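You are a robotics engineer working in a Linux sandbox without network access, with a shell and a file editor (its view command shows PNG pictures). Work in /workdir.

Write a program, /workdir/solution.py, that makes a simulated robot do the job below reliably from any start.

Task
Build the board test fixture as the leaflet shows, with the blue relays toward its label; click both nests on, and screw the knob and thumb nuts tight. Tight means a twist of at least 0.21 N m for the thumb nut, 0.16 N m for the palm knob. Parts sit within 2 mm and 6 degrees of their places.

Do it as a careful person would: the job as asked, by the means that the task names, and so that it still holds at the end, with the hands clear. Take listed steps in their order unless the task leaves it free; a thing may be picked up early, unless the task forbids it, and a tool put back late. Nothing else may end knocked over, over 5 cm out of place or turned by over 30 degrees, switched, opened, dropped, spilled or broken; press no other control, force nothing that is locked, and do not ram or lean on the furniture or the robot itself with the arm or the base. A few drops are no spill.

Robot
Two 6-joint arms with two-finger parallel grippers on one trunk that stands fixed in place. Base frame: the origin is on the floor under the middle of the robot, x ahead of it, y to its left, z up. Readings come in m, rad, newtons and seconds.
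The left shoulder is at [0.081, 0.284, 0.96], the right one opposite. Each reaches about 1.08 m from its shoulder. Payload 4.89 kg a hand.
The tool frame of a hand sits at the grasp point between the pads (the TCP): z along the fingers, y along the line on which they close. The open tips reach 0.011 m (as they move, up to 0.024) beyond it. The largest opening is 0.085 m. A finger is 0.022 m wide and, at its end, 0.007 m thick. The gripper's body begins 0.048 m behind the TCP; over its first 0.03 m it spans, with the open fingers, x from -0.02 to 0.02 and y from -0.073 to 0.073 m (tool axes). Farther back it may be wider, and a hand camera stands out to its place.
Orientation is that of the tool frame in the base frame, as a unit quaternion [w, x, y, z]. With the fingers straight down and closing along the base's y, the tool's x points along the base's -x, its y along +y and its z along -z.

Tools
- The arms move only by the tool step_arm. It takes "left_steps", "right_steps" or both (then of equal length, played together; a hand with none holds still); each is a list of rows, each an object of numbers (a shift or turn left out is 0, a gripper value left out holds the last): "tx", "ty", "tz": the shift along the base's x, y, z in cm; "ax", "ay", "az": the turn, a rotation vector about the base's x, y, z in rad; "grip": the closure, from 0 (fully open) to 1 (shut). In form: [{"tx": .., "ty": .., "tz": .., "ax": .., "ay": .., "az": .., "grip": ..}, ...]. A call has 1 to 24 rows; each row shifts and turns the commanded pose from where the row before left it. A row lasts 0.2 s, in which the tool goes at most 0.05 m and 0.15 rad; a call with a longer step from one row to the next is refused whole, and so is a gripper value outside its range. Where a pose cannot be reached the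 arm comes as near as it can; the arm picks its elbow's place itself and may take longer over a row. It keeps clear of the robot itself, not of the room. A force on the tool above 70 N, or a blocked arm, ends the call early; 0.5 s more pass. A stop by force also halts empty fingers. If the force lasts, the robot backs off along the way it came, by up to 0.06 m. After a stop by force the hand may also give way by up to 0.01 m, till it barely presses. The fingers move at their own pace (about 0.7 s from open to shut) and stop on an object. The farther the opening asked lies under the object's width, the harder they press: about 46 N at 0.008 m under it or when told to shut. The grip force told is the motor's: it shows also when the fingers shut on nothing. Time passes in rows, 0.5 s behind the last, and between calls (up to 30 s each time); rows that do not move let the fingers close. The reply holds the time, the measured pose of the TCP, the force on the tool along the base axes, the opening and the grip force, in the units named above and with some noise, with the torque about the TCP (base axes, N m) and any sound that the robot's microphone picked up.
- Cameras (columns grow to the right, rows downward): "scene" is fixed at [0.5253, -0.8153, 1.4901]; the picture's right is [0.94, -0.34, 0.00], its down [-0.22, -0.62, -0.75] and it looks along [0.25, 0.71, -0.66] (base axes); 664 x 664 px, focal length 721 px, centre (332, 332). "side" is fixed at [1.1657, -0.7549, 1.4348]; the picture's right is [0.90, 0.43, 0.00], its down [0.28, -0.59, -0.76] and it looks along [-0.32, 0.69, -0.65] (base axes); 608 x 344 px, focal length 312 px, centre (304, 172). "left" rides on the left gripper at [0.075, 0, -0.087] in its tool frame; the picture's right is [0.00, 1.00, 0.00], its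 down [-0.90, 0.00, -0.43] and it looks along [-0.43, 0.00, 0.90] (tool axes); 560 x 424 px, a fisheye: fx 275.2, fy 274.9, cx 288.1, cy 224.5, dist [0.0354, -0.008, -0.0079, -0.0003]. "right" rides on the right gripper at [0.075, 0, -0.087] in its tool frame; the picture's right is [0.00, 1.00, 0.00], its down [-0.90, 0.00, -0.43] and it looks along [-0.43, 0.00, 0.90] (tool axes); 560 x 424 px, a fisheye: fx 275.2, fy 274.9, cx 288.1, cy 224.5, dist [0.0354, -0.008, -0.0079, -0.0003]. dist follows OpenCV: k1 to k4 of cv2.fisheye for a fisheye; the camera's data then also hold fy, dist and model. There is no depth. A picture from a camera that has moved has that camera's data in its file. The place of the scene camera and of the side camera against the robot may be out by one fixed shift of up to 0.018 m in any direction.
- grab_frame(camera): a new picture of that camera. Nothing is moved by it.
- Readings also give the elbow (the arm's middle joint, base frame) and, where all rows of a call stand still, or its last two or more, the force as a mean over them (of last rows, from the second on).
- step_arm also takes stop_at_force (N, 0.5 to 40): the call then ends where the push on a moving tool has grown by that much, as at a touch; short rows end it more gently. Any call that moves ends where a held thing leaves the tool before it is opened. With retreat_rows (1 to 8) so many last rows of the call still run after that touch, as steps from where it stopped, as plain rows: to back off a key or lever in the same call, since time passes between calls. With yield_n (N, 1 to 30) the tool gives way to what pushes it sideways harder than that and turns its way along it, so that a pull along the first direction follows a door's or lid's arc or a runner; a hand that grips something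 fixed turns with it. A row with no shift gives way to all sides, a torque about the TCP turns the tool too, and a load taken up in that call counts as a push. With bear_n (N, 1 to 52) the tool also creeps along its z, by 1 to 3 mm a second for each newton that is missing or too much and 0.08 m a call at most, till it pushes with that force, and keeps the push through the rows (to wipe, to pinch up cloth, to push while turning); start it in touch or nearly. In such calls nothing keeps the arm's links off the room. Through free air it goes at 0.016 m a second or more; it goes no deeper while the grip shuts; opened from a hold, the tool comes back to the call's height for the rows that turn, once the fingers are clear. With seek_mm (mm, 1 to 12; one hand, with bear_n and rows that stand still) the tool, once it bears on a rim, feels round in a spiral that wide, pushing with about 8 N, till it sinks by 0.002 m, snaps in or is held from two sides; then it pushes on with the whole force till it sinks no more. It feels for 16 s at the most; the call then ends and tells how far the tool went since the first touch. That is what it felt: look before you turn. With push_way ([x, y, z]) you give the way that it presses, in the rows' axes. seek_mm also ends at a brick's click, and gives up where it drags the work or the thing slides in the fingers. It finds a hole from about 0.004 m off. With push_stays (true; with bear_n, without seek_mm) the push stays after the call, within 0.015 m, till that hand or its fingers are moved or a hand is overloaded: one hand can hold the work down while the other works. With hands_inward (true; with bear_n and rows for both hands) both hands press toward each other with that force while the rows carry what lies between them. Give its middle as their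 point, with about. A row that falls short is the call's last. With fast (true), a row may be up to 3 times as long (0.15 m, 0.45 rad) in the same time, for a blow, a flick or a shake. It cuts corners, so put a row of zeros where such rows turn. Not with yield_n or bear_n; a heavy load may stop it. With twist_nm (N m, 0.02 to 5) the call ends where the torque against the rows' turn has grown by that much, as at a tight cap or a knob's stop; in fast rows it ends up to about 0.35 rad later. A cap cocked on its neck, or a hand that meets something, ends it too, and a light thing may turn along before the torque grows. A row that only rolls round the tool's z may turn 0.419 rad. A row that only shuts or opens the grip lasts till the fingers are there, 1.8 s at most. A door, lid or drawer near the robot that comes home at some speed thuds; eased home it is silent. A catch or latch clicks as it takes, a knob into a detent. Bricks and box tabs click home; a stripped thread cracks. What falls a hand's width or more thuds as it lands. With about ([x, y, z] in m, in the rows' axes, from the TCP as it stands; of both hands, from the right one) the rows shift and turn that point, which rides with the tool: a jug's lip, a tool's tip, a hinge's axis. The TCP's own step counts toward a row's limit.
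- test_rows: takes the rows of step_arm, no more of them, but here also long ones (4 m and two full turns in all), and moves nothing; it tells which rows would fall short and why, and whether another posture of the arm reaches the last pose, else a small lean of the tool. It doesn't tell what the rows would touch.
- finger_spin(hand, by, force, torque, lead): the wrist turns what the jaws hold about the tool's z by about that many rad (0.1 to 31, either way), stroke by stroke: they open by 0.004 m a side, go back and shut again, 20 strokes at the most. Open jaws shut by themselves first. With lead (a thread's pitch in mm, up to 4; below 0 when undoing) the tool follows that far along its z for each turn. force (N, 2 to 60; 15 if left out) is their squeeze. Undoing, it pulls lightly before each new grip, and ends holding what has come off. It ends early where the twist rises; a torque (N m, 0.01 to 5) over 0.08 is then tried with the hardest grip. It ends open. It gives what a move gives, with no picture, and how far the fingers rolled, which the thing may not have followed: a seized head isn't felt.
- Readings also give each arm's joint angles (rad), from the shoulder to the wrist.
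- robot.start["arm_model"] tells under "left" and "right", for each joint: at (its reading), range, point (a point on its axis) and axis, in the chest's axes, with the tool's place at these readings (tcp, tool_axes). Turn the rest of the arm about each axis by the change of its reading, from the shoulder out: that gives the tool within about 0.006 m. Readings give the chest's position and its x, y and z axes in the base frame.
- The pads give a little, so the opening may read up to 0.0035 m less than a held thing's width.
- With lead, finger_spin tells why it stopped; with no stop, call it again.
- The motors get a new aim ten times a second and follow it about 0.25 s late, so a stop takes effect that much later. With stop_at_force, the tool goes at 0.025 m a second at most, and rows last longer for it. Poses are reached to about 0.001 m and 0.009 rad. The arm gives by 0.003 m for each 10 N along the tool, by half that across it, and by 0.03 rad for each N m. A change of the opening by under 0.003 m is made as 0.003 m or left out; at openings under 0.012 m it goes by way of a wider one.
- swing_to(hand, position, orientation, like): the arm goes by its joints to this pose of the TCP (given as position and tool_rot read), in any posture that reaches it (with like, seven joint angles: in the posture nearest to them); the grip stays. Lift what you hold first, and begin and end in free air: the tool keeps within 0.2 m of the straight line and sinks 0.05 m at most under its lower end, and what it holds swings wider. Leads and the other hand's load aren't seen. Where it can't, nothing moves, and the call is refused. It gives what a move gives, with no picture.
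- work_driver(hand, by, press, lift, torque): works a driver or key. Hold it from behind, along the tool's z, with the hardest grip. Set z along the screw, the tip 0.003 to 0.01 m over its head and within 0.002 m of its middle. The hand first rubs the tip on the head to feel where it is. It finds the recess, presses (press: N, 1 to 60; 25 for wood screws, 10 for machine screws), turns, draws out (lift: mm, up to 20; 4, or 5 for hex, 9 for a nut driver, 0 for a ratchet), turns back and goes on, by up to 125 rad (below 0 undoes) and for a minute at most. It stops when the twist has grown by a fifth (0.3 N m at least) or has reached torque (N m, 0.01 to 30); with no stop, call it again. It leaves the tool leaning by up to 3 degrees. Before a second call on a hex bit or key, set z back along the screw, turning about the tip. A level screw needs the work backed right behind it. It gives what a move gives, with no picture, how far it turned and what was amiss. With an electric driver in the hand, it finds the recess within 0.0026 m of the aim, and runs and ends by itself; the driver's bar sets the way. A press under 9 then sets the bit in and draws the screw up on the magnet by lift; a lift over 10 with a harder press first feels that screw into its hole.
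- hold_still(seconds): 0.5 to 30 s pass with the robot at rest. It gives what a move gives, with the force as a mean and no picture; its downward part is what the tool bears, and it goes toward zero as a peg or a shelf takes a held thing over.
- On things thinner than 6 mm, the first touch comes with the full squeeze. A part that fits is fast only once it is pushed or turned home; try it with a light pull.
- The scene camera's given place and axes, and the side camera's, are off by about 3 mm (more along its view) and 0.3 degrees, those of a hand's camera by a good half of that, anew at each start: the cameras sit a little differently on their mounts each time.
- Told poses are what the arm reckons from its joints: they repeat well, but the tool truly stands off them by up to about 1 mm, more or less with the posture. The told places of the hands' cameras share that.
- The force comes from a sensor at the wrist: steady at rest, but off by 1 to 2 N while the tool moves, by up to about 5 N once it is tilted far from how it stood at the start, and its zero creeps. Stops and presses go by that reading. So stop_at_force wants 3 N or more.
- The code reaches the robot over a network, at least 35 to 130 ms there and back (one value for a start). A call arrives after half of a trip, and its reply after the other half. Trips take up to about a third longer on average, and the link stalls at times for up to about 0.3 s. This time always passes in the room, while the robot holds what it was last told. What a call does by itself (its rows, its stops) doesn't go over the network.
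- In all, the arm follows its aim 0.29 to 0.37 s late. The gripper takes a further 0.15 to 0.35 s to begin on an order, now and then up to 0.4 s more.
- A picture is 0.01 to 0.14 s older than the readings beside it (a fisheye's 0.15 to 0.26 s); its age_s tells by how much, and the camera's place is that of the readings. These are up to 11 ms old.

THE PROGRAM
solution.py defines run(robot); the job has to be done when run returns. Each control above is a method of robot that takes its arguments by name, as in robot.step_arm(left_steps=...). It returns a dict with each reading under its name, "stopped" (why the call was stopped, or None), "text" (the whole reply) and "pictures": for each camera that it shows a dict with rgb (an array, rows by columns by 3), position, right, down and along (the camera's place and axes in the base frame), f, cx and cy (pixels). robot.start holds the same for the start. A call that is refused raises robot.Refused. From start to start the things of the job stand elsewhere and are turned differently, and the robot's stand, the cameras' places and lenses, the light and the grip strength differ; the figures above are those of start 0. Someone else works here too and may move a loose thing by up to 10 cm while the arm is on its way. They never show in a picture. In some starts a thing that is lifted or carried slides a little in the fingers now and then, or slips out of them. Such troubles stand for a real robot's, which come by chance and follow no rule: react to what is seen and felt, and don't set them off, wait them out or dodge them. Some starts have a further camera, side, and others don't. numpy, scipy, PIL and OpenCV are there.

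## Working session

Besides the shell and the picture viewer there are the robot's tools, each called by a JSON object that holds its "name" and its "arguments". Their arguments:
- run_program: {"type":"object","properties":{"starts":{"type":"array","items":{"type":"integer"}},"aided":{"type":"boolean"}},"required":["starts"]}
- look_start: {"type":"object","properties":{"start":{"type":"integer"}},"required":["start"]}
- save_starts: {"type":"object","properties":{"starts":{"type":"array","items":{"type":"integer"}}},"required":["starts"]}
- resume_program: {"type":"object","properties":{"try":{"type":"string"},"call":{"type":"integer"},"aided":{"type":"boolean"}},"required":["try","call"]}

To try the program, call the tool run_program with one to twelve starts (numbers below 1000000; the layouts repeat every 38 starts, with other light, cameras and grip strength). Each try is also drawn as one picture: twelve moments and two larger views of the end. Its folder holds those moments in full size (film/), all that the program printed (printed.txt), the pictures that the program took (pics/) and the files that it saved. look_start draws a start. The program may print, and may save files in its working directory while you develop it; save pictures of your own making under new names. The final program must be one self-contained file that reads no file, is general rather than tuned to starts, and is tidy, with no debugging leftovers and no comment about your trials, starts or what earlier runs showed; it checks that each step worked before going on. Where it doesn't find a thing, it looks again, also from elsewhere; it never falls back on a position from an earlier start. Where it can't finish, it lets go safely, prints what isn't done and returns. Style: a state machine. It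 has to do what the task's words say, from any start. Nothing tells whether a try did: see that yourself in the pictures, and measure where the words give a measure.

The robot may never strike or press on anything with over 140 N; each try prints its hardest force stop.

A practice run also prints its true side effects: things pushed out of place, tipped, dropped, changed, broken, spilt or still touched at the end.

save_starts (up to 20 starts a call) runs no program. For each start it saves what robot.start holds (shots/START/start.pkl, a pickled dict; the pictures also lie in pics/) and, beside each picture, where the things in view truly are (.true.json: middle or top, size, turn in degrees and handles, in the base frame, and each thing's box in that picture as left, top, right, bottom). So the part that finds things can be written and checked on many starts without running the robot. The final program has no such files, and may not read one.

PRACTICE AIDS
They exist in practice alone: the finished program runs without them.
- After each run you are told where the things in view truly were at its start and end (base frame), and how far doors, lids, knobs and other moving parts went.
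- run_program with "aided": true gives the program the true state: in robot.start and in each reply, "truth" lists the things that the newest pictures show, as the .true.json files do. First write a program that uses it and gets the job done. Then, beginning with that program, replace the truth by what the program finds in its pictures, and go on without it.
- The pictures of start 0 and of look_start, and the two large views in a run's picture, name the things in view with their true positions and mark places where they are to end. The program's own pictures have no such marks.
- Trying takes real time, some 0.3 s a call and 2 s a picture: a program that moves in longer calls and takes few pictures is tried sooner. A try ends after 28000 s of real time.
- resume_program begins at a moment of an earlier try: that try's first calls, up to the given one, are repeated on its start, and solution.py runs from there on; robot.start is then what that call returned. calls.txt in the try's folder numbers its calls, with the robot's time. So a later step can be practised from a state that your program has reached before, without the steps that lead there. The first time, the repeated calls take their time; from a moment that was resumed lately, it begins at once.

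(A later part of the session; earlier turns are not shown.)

```bash
cd /workdir; cat src/c_view.py
```

```text
# ---------------------------------------------------------------- pictures

MOUNT = frame(np.array([[0, -0.90283, -0.43], [1, 0, 0], [0, -0.43, 0.90283]]), (0.0748, 0, -0.0872))


# For each paint: hue and its tolerance in degrees, the chroma at which it fades in and out, the least brightness.
PAINTS = {"red": (2, 13, (0.22, 0.4, 2, 3), 0), "orange": (28, 14, (0.17, 0.33, 2, 3), 0),
          "brass": (64, 17, (0.19, 0.32, 2, 3), 0), "beige": (65, 22, (0.11, 0.16, 0.27, 0.33), 0.75),
          "cream": (65, 40, (0.03, 0.055, 0.14, 0.2), 0.6), "green": (145, 40, (0.12, 0.26, 2, 3), 0),
          "blue": (244, 28, (0.15, 0.28, 2, 3), 0), "slate": (230, 45, (0.025, 0.05, 0.16, 0.24), 0),
          "metal": (0, 360, (-2, -1, 0.05, 0.08), 0.7), "card": (50, 14, (0.2, 0.3, 2, 3), 0)}


def sample(image, pixels):
    """Bilinear look-up of an image at an array of (column, row) pairs."""
    grid = pixels.reshape(len(pixels), -1, 2).astype(np.float32)
    values = cv2.remap(image, grid, None, cv2.INTER_LINEAR, borderMode=cv2.BORDER_REPLICATE)
    return values.reshape(pixels.shape[:-1] + image.shape[2:])


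class View:
    """One picture of a hand camera, with its colours taken relative to the bench's grey."""

    def __init__(self, hand, picture, tool, mount, width, cast=None, load=()):
        self.hand, self.picture, self.tool, self.width = hand, picture, tool, width
        self.pose = tool @ mount
        self.eye = self.pose[:3, 3]
        self.riders = [(hand_shape(width), tool), *((shape, tool @ pose) for shape, pose in load)]
        self.focal = np.array([picture["f"], picture["fy"]])
        self.centre = np.array([picture["cx"], picture["cy"]])
        self.angles = np.linspace(0, 1.45, 300)
        self.radii = self.angles * np.polyval([*picture["dist"][::-1], 1], self.angles ** 2)
        self.rgb = np.asarray(picture["rgb"])
        self.size = np.array(self.rgb.shape[1::-1])
        self.open = self._open_area()
        patches = cv2.resize(self.rgb.astype(np.float32) + 2, tuple(self.size // 4), interpolation=cv2.INTER_AREA)
        usable = cv2.resize(self.open * 1.0, tuple(self.size // 4), interpolation=cv2.INTER_AREA) > 0.99
        self.cast = commonest_cast(patches[usable]) if cast is None else cast
        light = cv2.resize(bench_light(patches / self.cast, usable), tuple(self.size))
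        red, green, blue = cv2.split(((self.rgb + 2.0) / self.cast / light[..., None]).astype(np.float32))
        self.contrast = cv2.merge([(red + green + blue) / 3, red - green, green - blue])
        grey, warm, yellow = cv2.split(cv2.GaussianBlur(self.contrast, (0, 0), 0.8))
        self.brightness = grey + np.maximum(np.maximum(2 * warm + yellow, yellow - warm), -warm - 2 * yellow) / 3
        self.chroma, self.hue = cv2.cartToPolar(warm, yellow, angleInDegrees=True)
        self.chroma /= self.brightness + 0.08
        self.paints = {}

    def _open_area(self):
        """The pixels inside the lens's circle that the hand and its load do not cover."""
        columns, rows = np.meshgrid(*map(np.arange, self.size))
        inside = np.hypot(columns - self.centre[0], rows - self.centre[1]) < 1.04 * self.focal[0]
        return inside & (cv2.dilate(self.drawn(self.riders), np.ones((5, 5))) == 0)

    def project(self, points):
        local = (points - self.eye) @ self.pose[:3, :3]
        off_axis = np.hypot(local[..., 0], local[..., 1]) + 1e-12
        radius = np.interp(np.arctan2(off_axis, local[..., 2]), self.angles, self.radii)
        return self.centre + self.focal * local[..., :2] * (radius / off_axis)[..., None]

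    def rays(self, pixels):
        flat = (pixels - self.centre) / self.focal
        angle = np.interp(np.linalg.norm(flat, axis=-1, keepdims=True), self.radii, self.angles)
        return np.concatenate([unit(flat) * np.sin(angle), np.cos(angle)], -1) @ self.pose[:3, :3].T

    def at_height(self, pixels, height):
        rays = self.rays(pixels)
        return self.eye + rays * (height - self.eye[2]) / np.minimum(rays[..., 2:], -1e-3)

    def in_frame(self, pixels, border=4):
        inside = ((pixels > border) & (pixels < self.size - 1 - border)).all(-1)
        return inside & (np.linalg.norm(pixels - self.centre, axis=-1) < 1.04 * self.focal[0] - border)

    def shows(self, points):
        pixels = self.project(points)
        cells = np.clip(np.rint(pixels).astype(int), 0, self.size - 1)
        return self.in_frame(pixels) & self.open[cells[..., 1], cells[..., 0]]

    def scale(self, point):
        """Pixels for each metre at a point."""
        return self.focal[0] / np.linalg.norm(point - self.eye)

    def drawn(self, bodies, ink=lambda paint: 1, corner=(0, 0), zoom=1, canvas=None):
        """Draws the solids of some (shape, pose) from far to near, each in the ink of its paint."""
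        canvas = np.zeros(self.size[::-1], np.uint8) if canvas is None else canvas
        solids = [(apply(pose, solid.patches), solid.paint) for shape, pose in bodies for solid in shape.solids]
        for patches, paint in sorted(solids, key=lambda solid: solid[0][0, -1, 2] + solid[0][0, 0, 2]):
            for pixels in np.rint((self.project(patches) - corner) * zoom * 8).astype(np.int32):
                cv2.fillConvexPoly(canvas, cv2.convexHull(pixels), ink(paint), shift=3)
        return canvas

    def hits(self, shape, pose, others, rays):
        """What rays meet first among a body (index 0), the hand with its load, and other bodies."""
        riders = [rider for rider in self.riders if rider[0] is not shape]
        return first_hits([(shape, pose), *riders, *others], self.eye, rays)

    def paint(self, name):
        """How much each pixel looks like a paint, from 0 to 255."""
        if name not in self.paints:
            self.paints[name] = (self._likeness(name) * 255).astype(np.uint8)
        return self.paints[name]

    def _likeness(self, name):
        if name == "black":
            return ramp(self.brightness, 0.72, 0.52) * ramp(self.chroma, 0.17, 0.11)
        if name == "white":
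            return ramp(self.brightness + 3 * self.chroma, 1.14, 1.36) * ramp(self.chroma, 0.14, 0.1)
        if name == "edge":
            return ramp(cv2.morphologyEx(self.brightness, cv2.MORPH_GRADIENT, np.ones((5, 5))), 0.06, 0.25)
        if name == "print":
            busy, papery = (cv2.blur(self.paint(cue) * self.open, (31, 31)) / 255 for cue in ("edge", "cream"))
            marked = ramp(8 * self.chroma + np.abs(self.brightness - 1), 0.3, 0.5)
            return marked * ramp(busy, 0.1, 0.3) * ramp(papery, 0.1, 0.25)
        hue, tolerance, chroma, least = PAINTS[name]
        return (ramp(np.abs((self.hue - hue + 180) % 360 - 180), 1.3 * tolerance, 0.7 * tolerance)
                * np.interp(self.chroma, chroma, (0, 1, 1, 0)) * ramp(self.brightness, least - 0.15, least + 0.1))


def commonest_cast(colours):
    """The commonest colour, scaled to a green of one."""
    logs = np.log(colours)
    tones = np.c_[(logs[:, ::2] - logs[:, 1:2]) / 0.02, logs[:, 1] / 0.4]
    alike = np.abs(tones[::97, None] - tones[None]).max(-1) < 1
    return np.median((colours / colours[:, 1:2])[alike[alike.sum(1).argmax()]], axis=0)


def bench_light(colours, usable):
    """How bright the bench is, or would be, at each place of a picture."""
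    grey = colours.mean(-1)
    neutral = usable * (ramp(np.ptp(colours, axis=-1) / grey, 0.05, 0.02) + 1e-3)
    counts, levels = np.histogram(np.log(grey), 40, (np.log(45), np.log(215)), weights=neutral)
    usual = np.exp(levels[np.convolve(counts, np.hanning(9), "same").argmax()] + 0.02)
    weight = neutral * ramp(np.abs(np.log(grey / usual)), 0.4, 0.25)
    return (cv2.GaussianBlur(weight * grey, (0, 0), 8) + 0.03 * usual) / (cv2.GaussianBlur(weight, (0, 0), 8) + 0.03)


# ---------------------------------------------------------------- fitting a shape to pictures

def seen_edges(view, shape, pose, others):
    """The edge points that a view shows: index, paint on either side, and weight."""
    points = apply(pose, shape.points)
    to_eye = unit(apply(inverse(pose), view.eye) - shape.points)
    front_a, front_b = (shape.face_a * to_eye).sum(1), (shape.face_b * to_eye).sum(1)
    outline = front_a * front_b < 0
    inner = (shape.sharp | shape.marked) & (np.minimum(front_a, front_b) > 0.2)
    index = np.flatnonzero((outline | inner) & view.in_frame(view.project(points)))
    pixels, normals = edge_pixels(view, shape, pose, index)
    rays = view.rays(np.concatenate([pixels, pixels - 2 * normals, pixels + 2 * normals]))
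    hits = view.hits(shape, pose, others, rays)
    depth, paint, owner = (values.reshape(3, -1) for values in hits)
    distance = np.linalg.norm(points[index] - view.eye, axis=1)
    crowded = ((owner[1:] > 0) & (depth[1:] < distance - 4 * MM)).any(0)
    seen = (depth[0] > distance - 0.6 * MM) & ~crowded
    paint = np.where((owner[1:] == 0) & (paint[1] != paint[2]), paint[1:], "")
    weight = np.where((paint != "").any(0) | shape.marked[index], 1.0, 0.3)
    seen &= (hits[1].reshape(3, -1)[1:] != UNTRACKED).all(0) | (owner[1:] > 0).any(0)
    return index[seen], paint[:, seen], weight[seen]


def edge_pixels(view, shape, pose, index):
    points = shape.points[index]
    pixels = view.project(apply(pose, points))
    along = unit(view.project(apply(pose, points + 1e-4 * shape.along[index])) - pixels)
    return pixels, along[:, ::-1] * (1, -1)


def edge_offsets(view, pixels, normals, paints, reach):
    """How far along its normal each edge lies in the picture, and how plain it is there."""
    half = int(2 * reach) + 4
    steps = np.arange(-half, half + 1) * 0.5
    line = pixels[:, None] + steps[:, None] * normals[:, None]
    beside = (normals[:, ::-1] * (1, -1))[:, None]
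    profile = sum(sample(view.contrast, line + k * beside) for k in (-1, 0, 1)) / 3
    change = profile[:, 4:] + profile[:, 3:-1] - profile[:, 1:-3] - profile[:, :-4]
    slope = np.linalg.norm(change, axis=-1)[:, 1:-1] / 3
    likeness = np.zeros(line.shape[:2])
    for side, sign in zip(paints, (1, -1)):
        for name in set(side) - {""}:
            likeness[side == name] += sign / 255 * sample(view.paint(name), line[side == name])
    agrees = np.clip(likeness[:, :-8] - likeness[:, 8:], -0.2, 1)
    before, here, after = slope[:, :-2], slope[:, 1:-1], slope[:, 2:]
    steps = steps[4:-4]
    plain = here ** 2 / (here ** 2 + 0.025 ** 2) * ((here >= before) & (here > after))
    merit = plain * here ** 0.3 * (0.35 + agrees) * np.exp(-0.7 * (steps / reach) ** 2)
    best = np.arange(len(pixels)), merit.argmax(1)
    bend = np.minimum(before[best] + after[best] - 2 * here[best], -1e-6)
    return steps[best[1]] + np.clip(0.25 * (before[best] - after[best]) / bend, -0.3, 0.3), plain[best]


def leeway(shifts, turns, axes=np.eye(3)):
    """The weight of a prior pose that may be off by so many mm and degrees along given axes."""
    basis = np.kron(np.eye(2), axes)
    spread = np.r_[np.multiply(shifts, MM), np.multiply(turns, DEG)]
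    return basis @ np.diag(spread ** -2.0) @ basis.T


FREE = leeway((20, 20, 20), (30, 30, 30))
LEVEL = leeway((20, 20, 0.5), (0.1, 0.1, 30))


def fit(shape, pose, views, prior=LEVEL, search=4 * MM, others=(), anchor=None):
    """Moves a pose until the shape's edges lie on the pictures' edges."""
    anchor = pose if anchor is None else anchor
    edges, bloom = {}, 0.0
    for stage, share in enumerate((1, 0.7, 0.45, 0.25, 0.1, 0)):
        rows, offsets, weights, tolerances = [], [], [], []
        for view in views:
            if stage % 2 == 0:
                edges[view] = seen_edges(view, shape, pose, others)
            index, paints, weight = edges[view]
            if len(index) < 3:
                continue
            reach = np.clip(share * search * view.scale(pose[:3, 3]), 1.5, 40)
            pixels, normals = edge_pixels(view, shape, pose, index)
            offset, plain = edge_offsets(view, pixels, normals, paints, reach)
            points = apply(pose, shape.points[index])
            pull = ((view.project(points[:, None] + 1e-5 * np.eye(3)) - pixels[:, None])
                    * normals[:, None]).sum(-1) / 1e-5
            outward = (paints[0] != "") * 1.0 - (paints[1] != "")
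            rows.append(np.c_[pull, np.cross(points - pose[:3, 3], pull), outward])
            offsets.append(offset - bloom * outward)
            weights.append(weight * plain * min(1, 60 / weight.sum()) / 0.5 ** 2)
            tolerances.append(np.full(len(index), 0.2 + 0.25 * reach))
        if not rows:
            break
        rows, offsets, weights, tolerances = map(np.concatenate, (rows, offsets, weights, tolerances))
        stiffness = np.pad(prior, (0, 1))
        stiffness[6, 6] = 0.15 ** -2 if share < 0.2 else 1e6
        back, step = np.r_[gap(pose, anchor), -bloom], np.zeros(7)
        for slack in (3, 2, 1, 1):
            weighted = rows.T * weights / (1 + ((offsets - rows @ step) / (slack * tolerances)) ** 2) ** 2
            step = np.linalg.solve(weighted @ rows + stiffness, weighted @ offsets + stiffness @ back)
        pose, bloom = nudged(pose, step), bloom + step[6]
    return pose


def match(shape, pose, views, others=()):
    """How well the pictures bear out a pose, from 0 to 1, by its edges and by its paints."""
    scores, weights, seen = [(0, 0)], [1e-9], 0
    for view in views:
        index, paints, weight = seen_edges(view, shape, pose, others)
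        if len(index) >= 6:
            offset, plain = edge_offsets(view, *edge_pixels(view, shape, pose, index), paints, 3)
            spread = 0.7 + 0.15 * MM * view.scale(pose[:3, 3])
            edges = np.average(plain * np.exp(-0.5 * (offset / spread) ** 2), weights=weight)
            scores.append((edges, paint_overlap(view, shape, pose, others)))
            weights.append(np.sqrt(weight.sum()) * view.scale(pose[:3, 3]))
            seen += len(index) / len(views)
    match.last = np.average(scores, 0, weights)
    return np.sqrt(np.prod(np.average(scores, 0, weights)) * ramp(seen, 0, 14))


def paint_overlap(view, shape, pose, others):
    """The share of a body that shows its paints, less what spills over its outline."""
    outline = view.project(apply(pose, shape.corners))
    rim = 0.2 * np.ptp(outline, axis=0).max()
    pixels = np.stack(np.meshgrid(*np.linspace(outline.min(0) - rim, outline.max(0) + rim, 26).T), -1).reshape(-1, 2)
    pixels = pixels[view.in_frame(pixels)]
    _, paints, owner = view.hits(shape, pose, others, view.rays(pixels))
    shown = spilt = 0
    for name in set(paints[owner == 0]):
        likeness = sample(view.paint(name), pixels) / 255
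        shown += likeness[(owner == 0) & (paints == name)].sum()
        spilt += likeness[owner < 0].sum() * (name != "metal") * np.mean(paints[owner == 0] == name)
    return shown / ((owner == 0).sum() + 0.7 * spilt + 1e-9)
```

```bash
cd /workdir; cat src/d_world.py
```

```text
# ---------------------------------------------------------------- finding things

PLAUSIBLE, CERTAIN = 0.5, 0.65
STANDING = leeway((20, 20, 8), (0.1, 0.1, 30))


def ranked(options):
    """Tuples in the order of their first item, the greatest first."""
    return sorted(options, key=lambda option: -option[0])


def best(options):
    return next(iter(ranked(options)), (0, None))


def paint_at(views, name, points):
    """How much points in space look like a paint, on average over the views that show them."""
    total, weights = np.zeros(points.shape[:-1]), 0.05
    for view in views:
        weight = view.shows(points) * (0.4 / np.linalg.norm(points - view.eye, axis=-1)) ** 2
        total += weight * sample(view.paint(name), view.project(points)) / 255
        weights = weights + weight
    return total / weights


def best_views(views, point, count=3):
    """The sharpest views of a point, from different sides."""
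    chosen = []
    for view in sorted(views, key=lambda view: -view.scale(point)):
        if view.shows(point) and all(unit(view.eye - point) @ unit(other.eye - point) < 0.995 for other in chosen):
            chosen.append(view)
    return chosen[:count]


def silhouette_scores(kind, attitudes, middles, view, others):
    """How well each attitude, with its middle at each of some points, covers the kind's paints in a view."""
    shape, typical = kind.shape, middles[len(middles) // 2]
    zoom = 13 / (shape.radius * view.scale(typical))
    pixels = np.clip(view.project(middles), -30, view.size + 30)
    corner = pixels.min(0) - 16 / zoom
    cells = np.rint((pixels - corner) * zoom).astype(int) - 16
    known = view.drawn(others, lambda paint: 1 + (paint in kind.paints))
    trust = view.open * np.where(known == 1, 0.3, 1)
    layers = [trust * (view.paint(name) * (known < 2) / 255 - 0.35) for name in kind.paints]
    image = cv2.GaussianBlur(np.dstack(layers).astype(np.float32), (0, 0), 0.4 / zoom)
    image = cv2.warpAffine(image, zoom * np.c_[np.eye(2), -corner], tuple(cells.max(0) + 33))
    scores = []
    for attitude in attitudes:
        pose = shift(typical) @ attitude @ shift(-shape.middle)
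        stencil = view.drawn([(shape, pose)], lambda paint: [float(paint == name) for name in kind.paints],
                             view.project(typical) - 16 / zoom, zoom, np.zeros((33, 33, len(layers)), np.float32))
        scores.append(cv2.matchTemplate(image, stencil, cv2.TM_CCORR)[cells[:, 1], cells[:, 0]])
    return np.array(scores) / 13 ** 2


def at_rest(shape, pose, others):
    """Whether a body could lie like this: borne up round its middle and not sunk into anything."""
    points = apply(pose, np.vstack([cloud(shape).mean(0), cloud(shape)]))
    distance = distance_to(others, points)
    borne = np.float32((points - points[0])[distance < 2.5 * MM, :2] / MM)
    return (len(borne) > 0 and np.mean(distance < -2 * MM) < 0.4 and points[:, 2].min() > BENCH - 4 * MM
            and cv2.pointPolygonTest(cv2.convexHull(borne), (0, 0), True) > -2.5)


def credibility(shape, pose, views, others):
    """The match, lessened for a pose that is not at rest, and for a colourless part against other things."""
    score = match(shape, pose, views, others) * (1 if shape.radius > 0.1 or at_rest(shape, pose, others) else 0.75)
    if shape.solids[0].paint in ("white", "black"):
        middle = apply(pose, shape.middle)
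        score *= 1 - 0.25 * np.mean([first_hits(others, view.eye, unit(middle - view.eye)[None])[2] >= 0 for view in views])
    return score + 0.05 * (pose[2, 2] > 0.9999)


def settle(kind, pose, views, others):
    """Fits a rough pose, by preference as standing flat, and tells how credible it is."""
    shape, search = kind.shape, 2 * MM + 0.12 * kind.shape.radius
    poses = [fit(shape, pose, views, FREE, search, others)] if kind.grips else []
    if abs(pose[2, 2]) > 0.999:
        poses.append(fit(shape, pose, views, STANDING if kind.grips else LEVEL, search, others))
        clearance = apply(poses[-1], shape.corners)[:, 2].min() - BENCH
        if kind.grips and clearance < 4 * MM:
            poses[-1] = fit(shape, shift(-clearance * Z) @ poses[-1], views, LEVEL, search / 2, others)
    return best((credibility(shape, pose, views, others), pose) for pose in poses)


def locate(kind, point, sight, views, others):
    """The best match and pose of a kind of thing that was sighted along a line through a point."""
    shape, attitudes = kind.shape, kind.attitudes()
    rests = np.array([BENCH - apply(attitude, shape.corners - shape.middle)[:, 2].min() for attitude in attitudes])
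    if kind.grips:
        heights = np.arange(max(rests.min(), point[2] - 0.02), point[2] + 0.026, min(shape.radius / 8, 4 * MM))
    else:
        rests = np.full(len(rests), BENCH + shape.middle[2])
        heights = rests[:1]
    aside = np.linspace(-0.7, 0.7, 15) * shape.radius
    offsets = grid(heights - point[2], aside, aside)
    middles = point + offsets @ [sight / sight[2], X, Y]
    scores = np.mean([silhouette_scores(kind, attitudes, middles, view, others) for view in views], 0)
    floating = middles[:, 2] - rests[:, None]
    scores -= 9 * (floating < -3 * MM) + 0.02 * (floating > 3 * MM)
    merit = scores.max(1)
    best_by_tip = {tuple(attitudes[k][2].round(2)): k for k in np.argsort(merit)}
    poses = [shift(middles[scores[k].argmax()]) @ attitudes[k] @ shift(-shape.middle)
             for k in {*best_by_tip.values(), *np.argsort(-merit)[:3]} if merit[k] > max(0.03, 0.75 * merit.max())]
    score, pose = best(settle(kind, pose, views, others) for pose in poses)
    slides = np.arange(-3, 4) * 0.012 if kind.long and 0 < score < 0.72 else ()
    return best([(score, pose), *(settle(kind, pose @ shift(X * slide), views, others) for slide in slides)])


def locate_by_outline(kind, bench, views, others):
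    """The best match and pose of a flat thing that only its edges tell from the bench."""
    xs, ys = np.arange(-720, 721, 3) * MM, np.arange(-580, 241, 3) * MM
    across, along = (np.arange(-32, 33) * 3 * MM,) * 2
    trials = []
    for level in (0, 0.012, 0.02):
        spots = apply(bench, grid(xs, ys, [level + 8 * MM])).reshape(len(xs), len(ys), 3)
        edge, paint = (paint_at(views, name, spots) for name in ("edge", kind.paints[0]))
        image = np.float32(np.dstack([edge, paint * (1 - edge)]))
        for yaw in np.arange(0, 180, 4) * DEG:
            own = np.abs(grid(across, along) @ turn(Z * yaw)[:2, :2])
            outside = (own - kind.shape.corners.max(0)[:2]).max(1).reshape(65, 65)
            rim, face = np.abs(outside) < 2.5 * MM, outside < -6 * MM
            scores = cv2.matchTemplate(image, np.float32(np.dstack([rim / rim.sum(), face / face.sum()])), cv2.TM_CCORR)
            _, score, _, (column, row) = cv2.minMaxLoc(scores)
            trials.append((score, bench @ shift((xs[row + 32], ys[column + 32], level)) @ turn(Z * yaw)))
    return best(settle(kind, pose, best_views(views, pose[:3, 3]), others) for _, pose in ranked(trials)[:6])


def seen_in_hand(kind, hold, view, others):
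    """The pose of a held part in the tool's axes: as expected, unless it has plainly sunk or shifted."""
    shape, expected, options = kind.shape, view.tool @ hold, [(0.42, hold)]
    axes = aligned(view.tool, Z, -Z)[:3, :3]
    for doubt, slide, tilt, search in ((0, (0.7, 0.3, 0.6), 1.2, 2.5), (0.1, (1, 0.3, 5), 2, 6), (0.18, (6, 0.3, 6), 12, 8)):
        prior = leeway(slide, (0.3, tilt, 0.5), axes)
        pose = fit(shape, expected, [view], prior, search * MM, others)
        surprise = 0.02 * min(gap(expected, pose) @ prior @ gap(expected, pose), 10)
        options.append((match(shape, pose, [view], others) - doubt - surprise, inverse(view.tool) @ pose))
    return best(options)[1]


def find_leaflet(views):
    """The pose of the leaflet, which also gives the lie of the bench."""
    across, up = grid(np.linspace(-0.19, 0.19, 9), (0.025, 0.08, 0.15)).T
    face = np.c_[across, up * np.cos(60 * DEG), up * np.sin(60 * DEG)]
    around = np.vstack([grid(np.linspace(-0.19, 0.19, 9), [-0.03], [0]), face[:3] - 0.06 * X, face[-3:] + 0.06 * X])
    centre, span = np.array([0.95, -0.15, -95 * DEG]), np.array([0.35, 0.65, 56 * DEG])
    for counts in ((29, 27, 15), (11, 11, 11)):
        trials = centre + span * grid(*(np.linspace(-1, 1, count) for count in counts))
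        poses = np.array([shift((x, y, BENCH)) @ turn(Z * yaw) for x, y, yaw in trials])
        inside, outside = (paint_at(views, "print", apply(poses, points)).mean(1) for points in (face, around))
        centre, span = trials[np.argmax(inside - 0.7 * outside)], span / 8
    return fit(LEAFLET, poses[np.argmax(inside - 0.7 * outside)], views, LEVEL, 25 * MM)


def find_cartons(views, leaflet):
    """Generous boxes round the cardboard cartons along the back of the bench."""
    xs, ys = np.arange(-660, 661, 6), np.arange(-150, 241, 6)
    seen = paint_at(views, "card", apply(leaflet, grid(xs, ys, [45]) * MM).reshape(len(xs), len(ys), 3)) > 0.45
    solid = cv2.morphologyEx(seen.astype(np.uint8), cv2.MORPH_OPEN, np.ones((4, 4)))
    return [(Shape([box("card", 6 * rows + 24, 6 * columns + 24, 0, 70, (xs[row] + 3 * rows, ys[column] + 3 * columns))]),
             leaflet) for column, row, columns, rows, _ in cv2.connectedComponentsWithStats(solid)[2][1:]]


@dataclass(eq=False)
class Thing:
    kind: Kind
    pose: np.ndarray
    score: float
    sharpness: float

    @property
    def middle(self):
        return apply(self.pose, self.kind.shape.middle)


class World:
    """What stands on the bench, as far as the pictures have shown it."""

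    def __init__(self):
        self.leaflet, self.scenery, self.things = None, [], []
        self.fixture, self.fitted = FIXTURE, []

    def all(self, kind):
        return sorted((thing for thing in self.things if thing.kind is kind), key=lambda thing: -thing.score)

    @property
    def base(self):
        return next(iter(self.all(self.fixture)), None)

    @property
    def due(self):
        """The kind of part that goes on next."""
        return next((kind for kind in STEPS if self.free_seats(kind)), None)

    def bodies(self, *without):
        return [(thing.kind.shape, thing.pose) for thing in self.things if thing not in without] + self.scenery

    def sure_bodies(self, kind):
        """All bodies but the doubtful finds of a kind."""
        return self.bodies(*(thing for thing in self.all(kind) if thing.score <= CERTAIN))

    def free_seats(self, kind):
        return [seat for seat in kind.seats()
                if not any(done is kind and np.allclose(pose[:2, 3], seat[:2, 3]) for done, pose in self.fitted)]

    def assemble(self, fitted):
        """Notes which parts, each with its seat, the fixture now has."""
        base, self.fitted = self.base, fitted
        shape = joined([(BASE, frame()), *((kind.shape, seat) for kind, seat in fitted)])
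        self.fixture = Kind("base", shape, ("slate", "white", "orange"), 1)
        if base:
            base.kind = self.fixture

    def forget(self, thing):
        self.things = [other for other in self.things if other is not thing]

    def on_fixture(self, part):
        points = apply(inverse(self.base.pose) @ part.pose, cloud(part.kind.shape))
        return (np.abs(points[:, :2]) < (0.098, 0.053)).all(1).any()

    def sits(self, kind, seat, views, least):
        """Whether views show a fitted part in its seat, rather than missing, raised or askew."""
        shape, base = kind.shape, self.base.pose
        others = [(BASE, base), *((done.shape, base @ place) for done, place in self.fitted if place is not seat),
                  *self.bodies(self.base)]
        snug, loose = leeway((0.5, 0.5, 0.7 + kind.rest), (1, 1, 4)), leeway((3, 3, 4), (6, 6, 8))
        score = match(shape, fit(shape, base @ seat, views, snug, 3 * MM, others), views, others)
        rivals = (fit(shape, raised(base @ seat, height * MM), views, loose, 4 * MM, others) for height in (0, 6, 12))
        return score > least and all(kind.seated(base @ seat, pose) or match(shape, pose, views, others) < score + 0.1
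                                     for pose in rivals)

    def on_bench(self, point):
        across, back, _ = apply(inverse(self.leaflet), point)
        return abs(across) < 0.66 and -0.52 < back < 0.2

    def seat_under(self, part):
        """The free seat that a part stands on or just over, turned as the part is; else None."""
        kind, pose = part.kind, inverse(self.base.pose) @ part.kind.ends(part.pose)[0]
        seats = [seat @ spin for seat in self.free_seats(kind) for spin in kind.spins() if kind.seated(seat @ spin, pose)]
        return min(seats, key=lambda seat: abs(gap(seat, pose)[5]), default=None)

    def update(self, views, wanted, focus=None):
        """Checks known things against new views, then looks for wanted kinds, and for any part near a focus."""
        before = list(self.things)
        for thing in before:
            self.review(thing, views)
        wanted = [self.fixture, *wanted, *(thing.kind for thing in before if thing not in self.things)]
        for kind in (self.fixture, *map(KINDS.get, PLAINEST_FIRST)):
            metal = kind.paints[0] == "metal"
            if kind in wanted and self.lacks(kind):
                if metal:
                    self.accept(kind, *locate_by_outline(kind, self.leaflet, views, self.sure_bodies(kind)), views)
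                else:
                    self.notice(kind, views, lambda point: self.lacks(kind))
                self.try_seats(kind, views)
            elif focus is not None and kind.grips and not metal and self.free_seats(kind):
                self.notice(kind, views, lambda point: np.linalg.norm((point - focus)[:2]) < 0.06)
        for thing in [thing for thing in self.things if thing not in before and thing.score < CERTAIN]:
            self.review(thing, views)

    def try_seats(self, kind, views):
        """Looks whether a missing part of the step in hand has fallen into a seat."""
        if self.base and kind is self.due:
            for place in (raised(self.base.pose @ seat, kind.rest * MM) for seat in self.free_seats(kind)):
                clearest = best_views(views, apply(place, kind.shape.middle))
                if len(clearest) > 1 and self.lacks(kind):
                    self.accept(kind, *settle(kind, place, clearest, self.sure_bodies(kind)), clearest)

    def lacks(self, kind):
        return sum(thing.score > CERTAIN for thing in self.all(kind)) < len(self.free_seats(kind))

    def review(self, thing, views):
        kind, views = thing.kind, best_views(views, thing.middle)
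        if len(views) > 1 and views[0].scale(thing.middle) > min(0.9 * thing.sharpness, 1100):
            others = self.bodies(thing)
            lying = kind.grips and abs(thing.pose[2, 2]) < 0.999
            thing.pose = fit(kind.shape, thing.pose, views, FREE if lying else LEVEL, 4 * MM, others)
            thing.score = credibility(kind.shape, thing.pose, views, others)
            thing.sharpness = views[0].scale(thing.middle)
            if thing.score < PLAUSIBLE * (0.7 if kind is self.fixture else 1):
                self.forget(thing)

    def sightings(self, kind, views):
        """Patches of the kind's paint and size, as points in space with their views, sharpest first."""
        found, shape, paint = [], kind.shape, kind.paints[0]
        alike = (paint, "print", "card")
        bodies = [body for body in self.sure_bodies(kind) if any(solid.paint in alike for solid in body[0].solids)]
        for view in views:
            claimed = view.drawn(bodies, lambda other: int(other in alike))
            mask = (view.paint(paint) > 110) & view.open & (cv2.dilate(claimed, np.ones((5, 5))) == 0)
            thin = np.ones((int(0.2 * shape.radius * view.focal[0] / (view.eye[2] - BENCH + 0.1)) + 1,) * 2)
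            _, labels, stats, middles = cv2.connectedComponentsWithStats(
                cv2.morphologyEx(np.uint8(mask), cv2.MORPH_OPEN, thin))
            points = view.at_height(middles, BENCH + min(shape.middle[2], 0.02))
            for label, point in enumerate(points[1:], 1):
                size = stats[label, 4] / (view.scale(point) * shape.radius) ** 2
                if 0.15 < size < 10 and view.scale(point) > 560 and self.on_bench(point):
                    if kind.grips and self.base:
                        patch = np.argwhere(labels == label)[::stats[label, 4] // 20 + 1, ::-1]
                        point = self.perch(kind, patch, point, view, views)
                    found.append((point, view))
        return sorted(found, key=lambda sighting: -sighting[1].scale(sighting[0]))

    def perch(self, kind, patch, point, view, views):
        """Where a patch of pixels lies: at a point on the bench, or nearer if other views put it on the fixture."""
        heights = point[2] + np.arange(0, 0.11, 5 * MM)
        points = view.at_height(view.project(point), heights[:, None])
        borne = distance_to([(self.fixture.shape, self.base.pose)], points) < min(kind.shape.radius, 0.021)
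        others = [other for other in best_views(views, point, 4) if other is not view]
        if not borne[4:].any() or not others:
            return point
        agreement = paint_at(others, kind.paints[0], view.at_height(patch, heights[:, None, None])).mean(1)
        return points[np.argmax(np.where(borne, agreement, -1) - heights)]

    def notice(self, kind, views, worth_a_try):
        tried = [thing.middle for thing in self.all(kind) if thing.score > CERTAIN]
        for point, view in self.sightings(kind, views):
            sight, clearest = unit(point - view.eye), best_views(views, point)
            fresh = all(np.linalg.norm(np.cross(other - point, sight)) > 0.5 * kind.shape.radius for other in tried)
            if fresh and len(clearest) > 1 and worth_a_try(point):
                self.accept(kind, *locate(kind, point, sight, clearest, self.sure_bodies(kind)), clearest)
                tried += [point, *(thing.middle for thing in self.all(kind) if thing.score > CERTAIN)]

    def accept(self, kind, score, pose, views):
        """Takes in a find, in place of poorer finds of its kind on the same spot."""
        if score > (PLAUSIBLE if self.lacks(kind) else CERTAIN):
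            new = Thing(kind, pose, score, max(view.scale(pose[:3, 3]) for view in views))
            rivals = [old for old in self.all(kind) if np.linalg.norm(old.middle - new.middle) < 0.5 * kind.shape.radius]
            if all(old.score < score for old in rivals):
                self.things = [thing for thing in self.things if thing not in rivals] + [new]
        if not self.lacks(kind):
            self.things = [thing for thing in self.things if thing.kind is not kind or thing.score > CERTAIN]
```

```bash
cd /workdir; cat src/e_arms.py src/f_space.py
```

```text
# ---------------------------------------------------------------- arms

DOWN = frame(np.diag([-1.0, 1.0, -1.0]))
SIDE = {"left": 1, "right": -1}
OTHER = {"left": "right", "right": "left"}
ARM_AXIS = {hand: np.array([0.06, 0.42 * SIDE[hand], 0.96]) for hand in HANDS}
ARM_LENGTH, ARM_OFFSET, WRIST_LINK, TOOL_LINK = 0.816, 0.134, 0.1, 0.242
ROLL_LIMIT = 2.9


class Posture:
    """How an arm stands for one tool pose or a stack of them."""

    def __init__(self, hand, tools):
        pointing, back = tools[..., :3, 2], -tools[..., :3, 0]
        self.wrist = tools[..., :3, 3] - TOOL_LINK * pointing
        out = self.wrist - ARM_AXIS[hand]
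        radius = np.maximum(np.hypot(out[..., 0], out[..., 1]), 0.14)
        self.azimuth = np.arctan2(out[..., 1], out[..., 0]) + SIDE[hand] * np.arcsin(ARM_OFFSET / radius)
        leftward = np.stack([-np.sin(self.azimuth), np.cos(self.azimuth), 0 * radius], -1)
        ahead = unit(np.cross(pointing, leftward))
        self.bend = self.wrist - WRIST_LINK * ahead
        self.forearm = self.bend + SIDE[hand] * ARM_OFFSET * leftward
        span = np.linalg.norm(self.forearm - ARM_AXIS[hand], axis=-1)
        self.slack = np.minimum(ARM_LENGTH - span, np.minimum(span - 0.14, radius - 0.27))
        self.roll = np.arctan2(-(np.cross(ahead, back) * pointing).sum(-1), (ahead * back).sum(-1))


def tool_pose(at, heading=0.0, lean=(0, 0, 0)):
    return shift(at) @ turn(lean) @ turn(Z * heading) @ DOWN


def tool_coordinates(hand, tool):
    """Position, heading as wound up in the wrist, and lean of a tool pose."""
    upright = aligned(tool, Z, -Z)
    posture = Posture(hand, tool)
    wound = posture.azimuth + posture.roll
    heading = np.arctan2(-upright[1, 0], -upright[0, 0])
    heading = wound + (heading - wound + np.pi) % (2 * np.pi) - np.pi
    return np.r_[tool[:3, 3], heading, gap(upright, tool)[3:]]


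def between(hand, start, goal, stride=0.045):
    """Poses from one to another in steps that fit a row and keep the wrist in its range."""
    a, b = tool_coordinates(hand, start), tool_coordinates(hand, goal)
    turning = np.hypot(b[3] - a[3], np.linalg.norm(b[4:] - a[4:])) + 0.4 * np.linalg.norm(b[4:] - a[4:])
    count = int(max(np.linalg.norm(b[:3] - a[:3]) / stride, turning / 0.148)) + 1
    return [tool_pose(c[:3], c[3], c[4:]) for c in np.linspace(a, b, count + 1)[1:]]


def within_reach(hand, tool):
    """Draws a pose in toward the shoulder until the arm reaches it."""
    for _ in range(4):
        lacking = 0.006 - Posture(hand, tool).slack
        inward = (ARM_AXIS[hand] - tool[:3, 3]) * (1, 1, 0)
        if lacking > 0:
            tool = shift(unit(inward) * lacking * np.sign(np.linalg.norm(inward) - 0.55)) @ tool
    return tool


class Arms:
    """The robot's controls in terms of tool poses."""

    def __init__(self, robot):
        self.robot, self.reading, self.clicks = robot, robot.start, 0
        self.aim = {hand: self.tool(hand) for hand in HANDS}
        self.told_mounts, self.mount_errors, self.casts = ({hand: [] for hand in HANDS} for _ in range(3))

    def tool(self, hand):
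        rot = Rotation.from_quat(np.roll(self.reading[hand + "_tool_rot"], -1)).as_matrix()
        return frame(rot, self.reading[hand + "_position"])

    def width(self, hand):
        return self.reading[hand + "_gripper_width"]

    def torque(self, hand):
        return np.array(self.reading[hand + "_wrist_torque"])

    def call(self, control, **arguments):
        """Runs a control and tells why it stopped early, if it did."""
        self.reading = getattr(self.robot, control)(**arguments)
        self.clicks += "snap" in str(self.reading.get("heard"))
        for hand in HANDS:
            off = gap(self.aim[hand], self.tool(hand))
            strayed = np.linalg.norm(off[:3]) > 1.5 * MM or np.linalg.norm(off[3:]) > 1.5 * DEG
            self.aim[hand] = nudged(self.aim[hand], off if strayed else 0.5 * off)
        return self.reading["stopped"]

    def path(self, hand, goals, stride=0.045):
        corners = [self.aim[hand], *goals]
        return [pose for a, b in zip(corners, corners[1:]) for pose in between(hand, a, b, stride)]

    def play(self, paths, **options):
        """Moves the hands through lists of poses, a row for each."""
        pace = 3 if options.get("fast") else 1
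        for first in range(0, max(map(len, paths.values())), 24):
            count = min(24, max(map(len, paths.values())) - first)
            steps = {hand + "_steps": [self._row(hand, path[min(first + k, len(path) - 1)], pace) for k in range(count)]
                     for hand, path in paths.items()}
            stopped = self.call("step_arm", **steps, **options)
            if stopped:
                return stopped
        return None

    def _row(self, hand, pose, pace):
        step = gap(self.aim[hand], pose)
        step /= max(1, np.linalg.norm(step[:3]) / pace / 0.0499, np.linalg.norm(step[3:]) / pace / 0.1499)
        self.aim[hand] = nudged(self.aim[hand], step)
        return dict(zip(("tx", "ty", "tz", "ax", "ay", "az"), map(float, step * (100, 100, 100, 1, 1, 1))))

    def move(self, hand, *goals, stride=0.045, **options):
        path = self.path(hand, goals, stride)
        return self.play({hand: path + path[-1:] * 2}, **options)

    def bear(self, hand, force, **options):
        """Pushes straight down on the spot."""
        rows = {hand + "_steps": [{"tz": 0.0}] * 4}
        return self.call("step_arm", **rows, bear_n=force, push_way=[0, 0, -1], **options)

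    def jaws(self, hand, width):
        return self.call("step_arm", **{hand + "_steps": [{"grip": float(np.clip(1 - width / OPEN, 0, 1))}]})

    def look(self, hand, load=()):
        """Takes a picture; the first ones also calibrate the camera by the finger pads and the bench."""
        picture = self.robot.grab_frame(camera=hand)["pictures"][hand]
        axes = np.column_stack([picture[name] for name in ("right", "down", "along")])
        told = frame(Rotation.from_matrix(axes).as_matrix(), picture["position"])
        self.told_mounts[hand].append(gap(MOUNT, inverse(self.tool(hand)) @ told))
        tool = told @ inverse(nudged(MOUNT, np.median(self.told_mounts[hand], axis=0)))
        if self.width(hand) > OPEN - MM and len(self.casts[hand]) < 15:
            raw = View(hand, picture, tool, MOUNT, self.width(hand))
            pads = fit(*raw.riders[0], [raw], leeway((3, 3, 3), (0.01, 0.01, 0.01)), 6 * MM)
            self.mount_errors[hand].append((inverse(tool) @ pads)[:3, 3])
            self.casts[hand].append(raw.cast)
        return self.develop(hand, picture, tool, self.width(hand), load)

    def develop(self, hand, picture, tool, width, load=()):
        mount = shift(-np.median(self.mount_errors[hand], axis=0)) @ MOUNT
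        return View(hand, picture, tool, mount, width, np.median(self.casts[hand], axis=0), load)


# ---------------------------------------------------------------- keeping clear

MAP_CORNER, MAP_SIZE = np.array([0.0, -1.2]), np.array([1440, 2040])
PARKED = {"left": tool_pose((0.36, 0.29, 1.12)), "right": tool_pose((0.33, -0.6, 1.12), -0.9)}
TRUNK_FRONT = np.array([1, 0, 0, -0.1])


class Space:
    """A map of heights over the bench, in cells of a millimetre, and the walls round it."""

    def __init__(self, world, *without):
        self.height, self.grown = np.full(MAP_SIZE, BENCH, np.float32), {}
        self.walls = [TRUNK_FRONT]
        bodies = world.bodies(*without)
        if world.leaflet is not None:
            self.walls += [wall @ inverse(world.leaflet) for wall in np.array([[1, 0, 0, 0.64], [0, -1, 0, 0.22]])]
            bodies += [(LEAFLET, world.leaflet @ shift((side * 6 * MM, -8 * MM, 0))) for side in (1, -1)]
        for shape, pose in bodies:
            for solid in shape.solids:
                self._add(solid, pose)

    def _add(self, solid, pose):
        cells = self._cells(apply(pose, solid.corners))
        spots = grid(*(np.arange(low, high + 1) for low, high in zip(cells.min(0), cells.max(0))))
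        above = np.c_[MAP_CORNER + spots * MM, np.full(len(spots), 2)]
        top = 2 - solid.entry(apply(inverse(pose), above), -pose[2, :3])
        self.height[tuple(spots.T)] = np.maximum(self.height[tuple(spots.T)], top)

    @staticmethod
    def _cells(points):
        return np.clip(np.rint((points[..., :2] - MAP_CORNER) / MM).astype(int), 0, MAP_SIZE - 1)

    def under(self, points, margin):
        """The greatest height within so many mm of each point."""
        coarse = max(1, margin // 5)
        if margin not in self.grown:
            pooled = cv2.dilate(self.height, np.ones((coarse, coarse)), anchor=(0, 0))[::coarse, ::coarse]
            disc = cv2.getStructuringElement(cv2.MORPH_ELLIPSE, (2 * (margin // coarse) + 1,) * 2)
            self.grown[margin] = cv2.dilate(pooled, disc)
        cells = self._cells(points) // coarse
        return self.grown[margin][cells[..., 0], cells[..., 1]]

    def lift(self, points, margin):
        """How far some points must rise to lie over everything within the margin."""
        return (self.under(points, margin) - points[..., 2]).max(-1)

    def strain(self, hand, tools):
        """How awkward tool poses are for an arm; infinite where it cannot or must not take them."""
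        arm = Posture(hand, tools)
        housings = np.stack([arm.wrist, arm.bend, (arm.bend + arm.forearm) / 2, arm.forearm], -2)
        bulk = np.concatenate([housings, apply(tools, np.array([[0, 0, -0.15], [0.04, 0, -0.135]]))], -2)
        room = np.min([bulk @ wall[:3] + wall[3] for wall in self.walls], (0, -1)) - 0.06
        links = np.concatenate([bulk, 0.75 * housings + 0.25 * ARM_AXIS[hand]], -2)
        idle = np.linalg.norm(links[..., :2] - PARKED[OTHER[hand]][:2, 3], axis=-1).min(-1)
        lean = np.arccos(np.clip(-tools[..., 2, 2], -1, 1))
        allowed = ((arm.slack > 5 * MM) & (np.abs(arm.roll) < ROLL_LIMIT) & (room > 0.012) & (idle > 0.18)
                   & (lean < 56 * DEG) & (self.lift(bulk, 60) < -0.06))
        cost = ((lean / 0.5) ** 2 + 0.5 * lean + 0.04 * arm.roll ** 2 + np.maximum(-tools[..., 2, 0], 0)
                + ramp(arm.slack, 0.03, 0) + ramp(room, 0.06, 0) + ramp(np.abs(arm.roll), 2.6, ROLL_LIMIT))
        return np.where(allowed, cost, np.inf)

    def viewpoint(self, hands, target, offset, earlier):
        """A hand and a tool pose that see a target at an offset in the tool's axes, and unlike earlier views."""
        options = []
        for hand in hands:
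            outward = np.arctan2(*(target - ARM_AXIS[hand])[1::-1])
            tools = np.array([tool_pose(target, outward + heading, turn(Z * (outward + way))[:3, 1] * -lean)
                              for lean, way, heading in grid((0, 12, 24, 36, 48), (0, 50, -50), (0, 40, -40)) * DEG])
            tools = tools @ shift(-np.asarray(offset))
            lift = np.maximum(self.lift(apply(tools, cloud(hand_shape(OPEN), 0.02)), 25) + 0.02, 0)
            tools[:, 2, 3] += lift
            to_eye = unit((tools @ MOUNT)[:, :3, 3] - target)
            sight = target + to_eye[:, None] * np.arange(0.035, 0.15, 0.005)[:, None]
            cost = 0.4 * self.strain(hand, tools) + 12 * lift + (self.lift(sight, 5) > 0)
            cost += sum(3 * ramp(np.linalg.norm(to_eye - unit(view.eye - target), axis=1), 0.3, 0.1) for view in earlier)
            options += zip(cost + np.linalg.norm(target - ARM_AXIS[hand]), [hand] * len(tools), tools)
        cost, hand, tool = min(options, key=lambda option: option[0])
        return (hand, tool) if np.isfinite(cost) else None

    def route(self, hand, start, goal, outline):
        """Poses from over one pose to over another that keep an outline, in the tool's axes, well clear."""
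        tools = np.array([start, *between(hand, start, goal, 0.04)])
        points = apply(tools, outline)
        lift = np.maximum(self.lift(points, 25) + 0.018, BENCH + 0.06 - points[..., 2].min(1))
        needed = np.pad(tools[:, 2, 3] + np.maximum(lift, 0), 1, "edge")
        needed = np.maximum(needed[1:-1], np.minimum(np.maximum(needed[2:], needed[:-2]), (tools[:, 2, 3] + lift).max()))
        tools[:, 2, 3] = np.minimum(np.maximum.accumulate(needed), np.maximum.accumulate(needed[::-1])[::-1])
        return [within_reach(hand, tool) for tool in tools]
```

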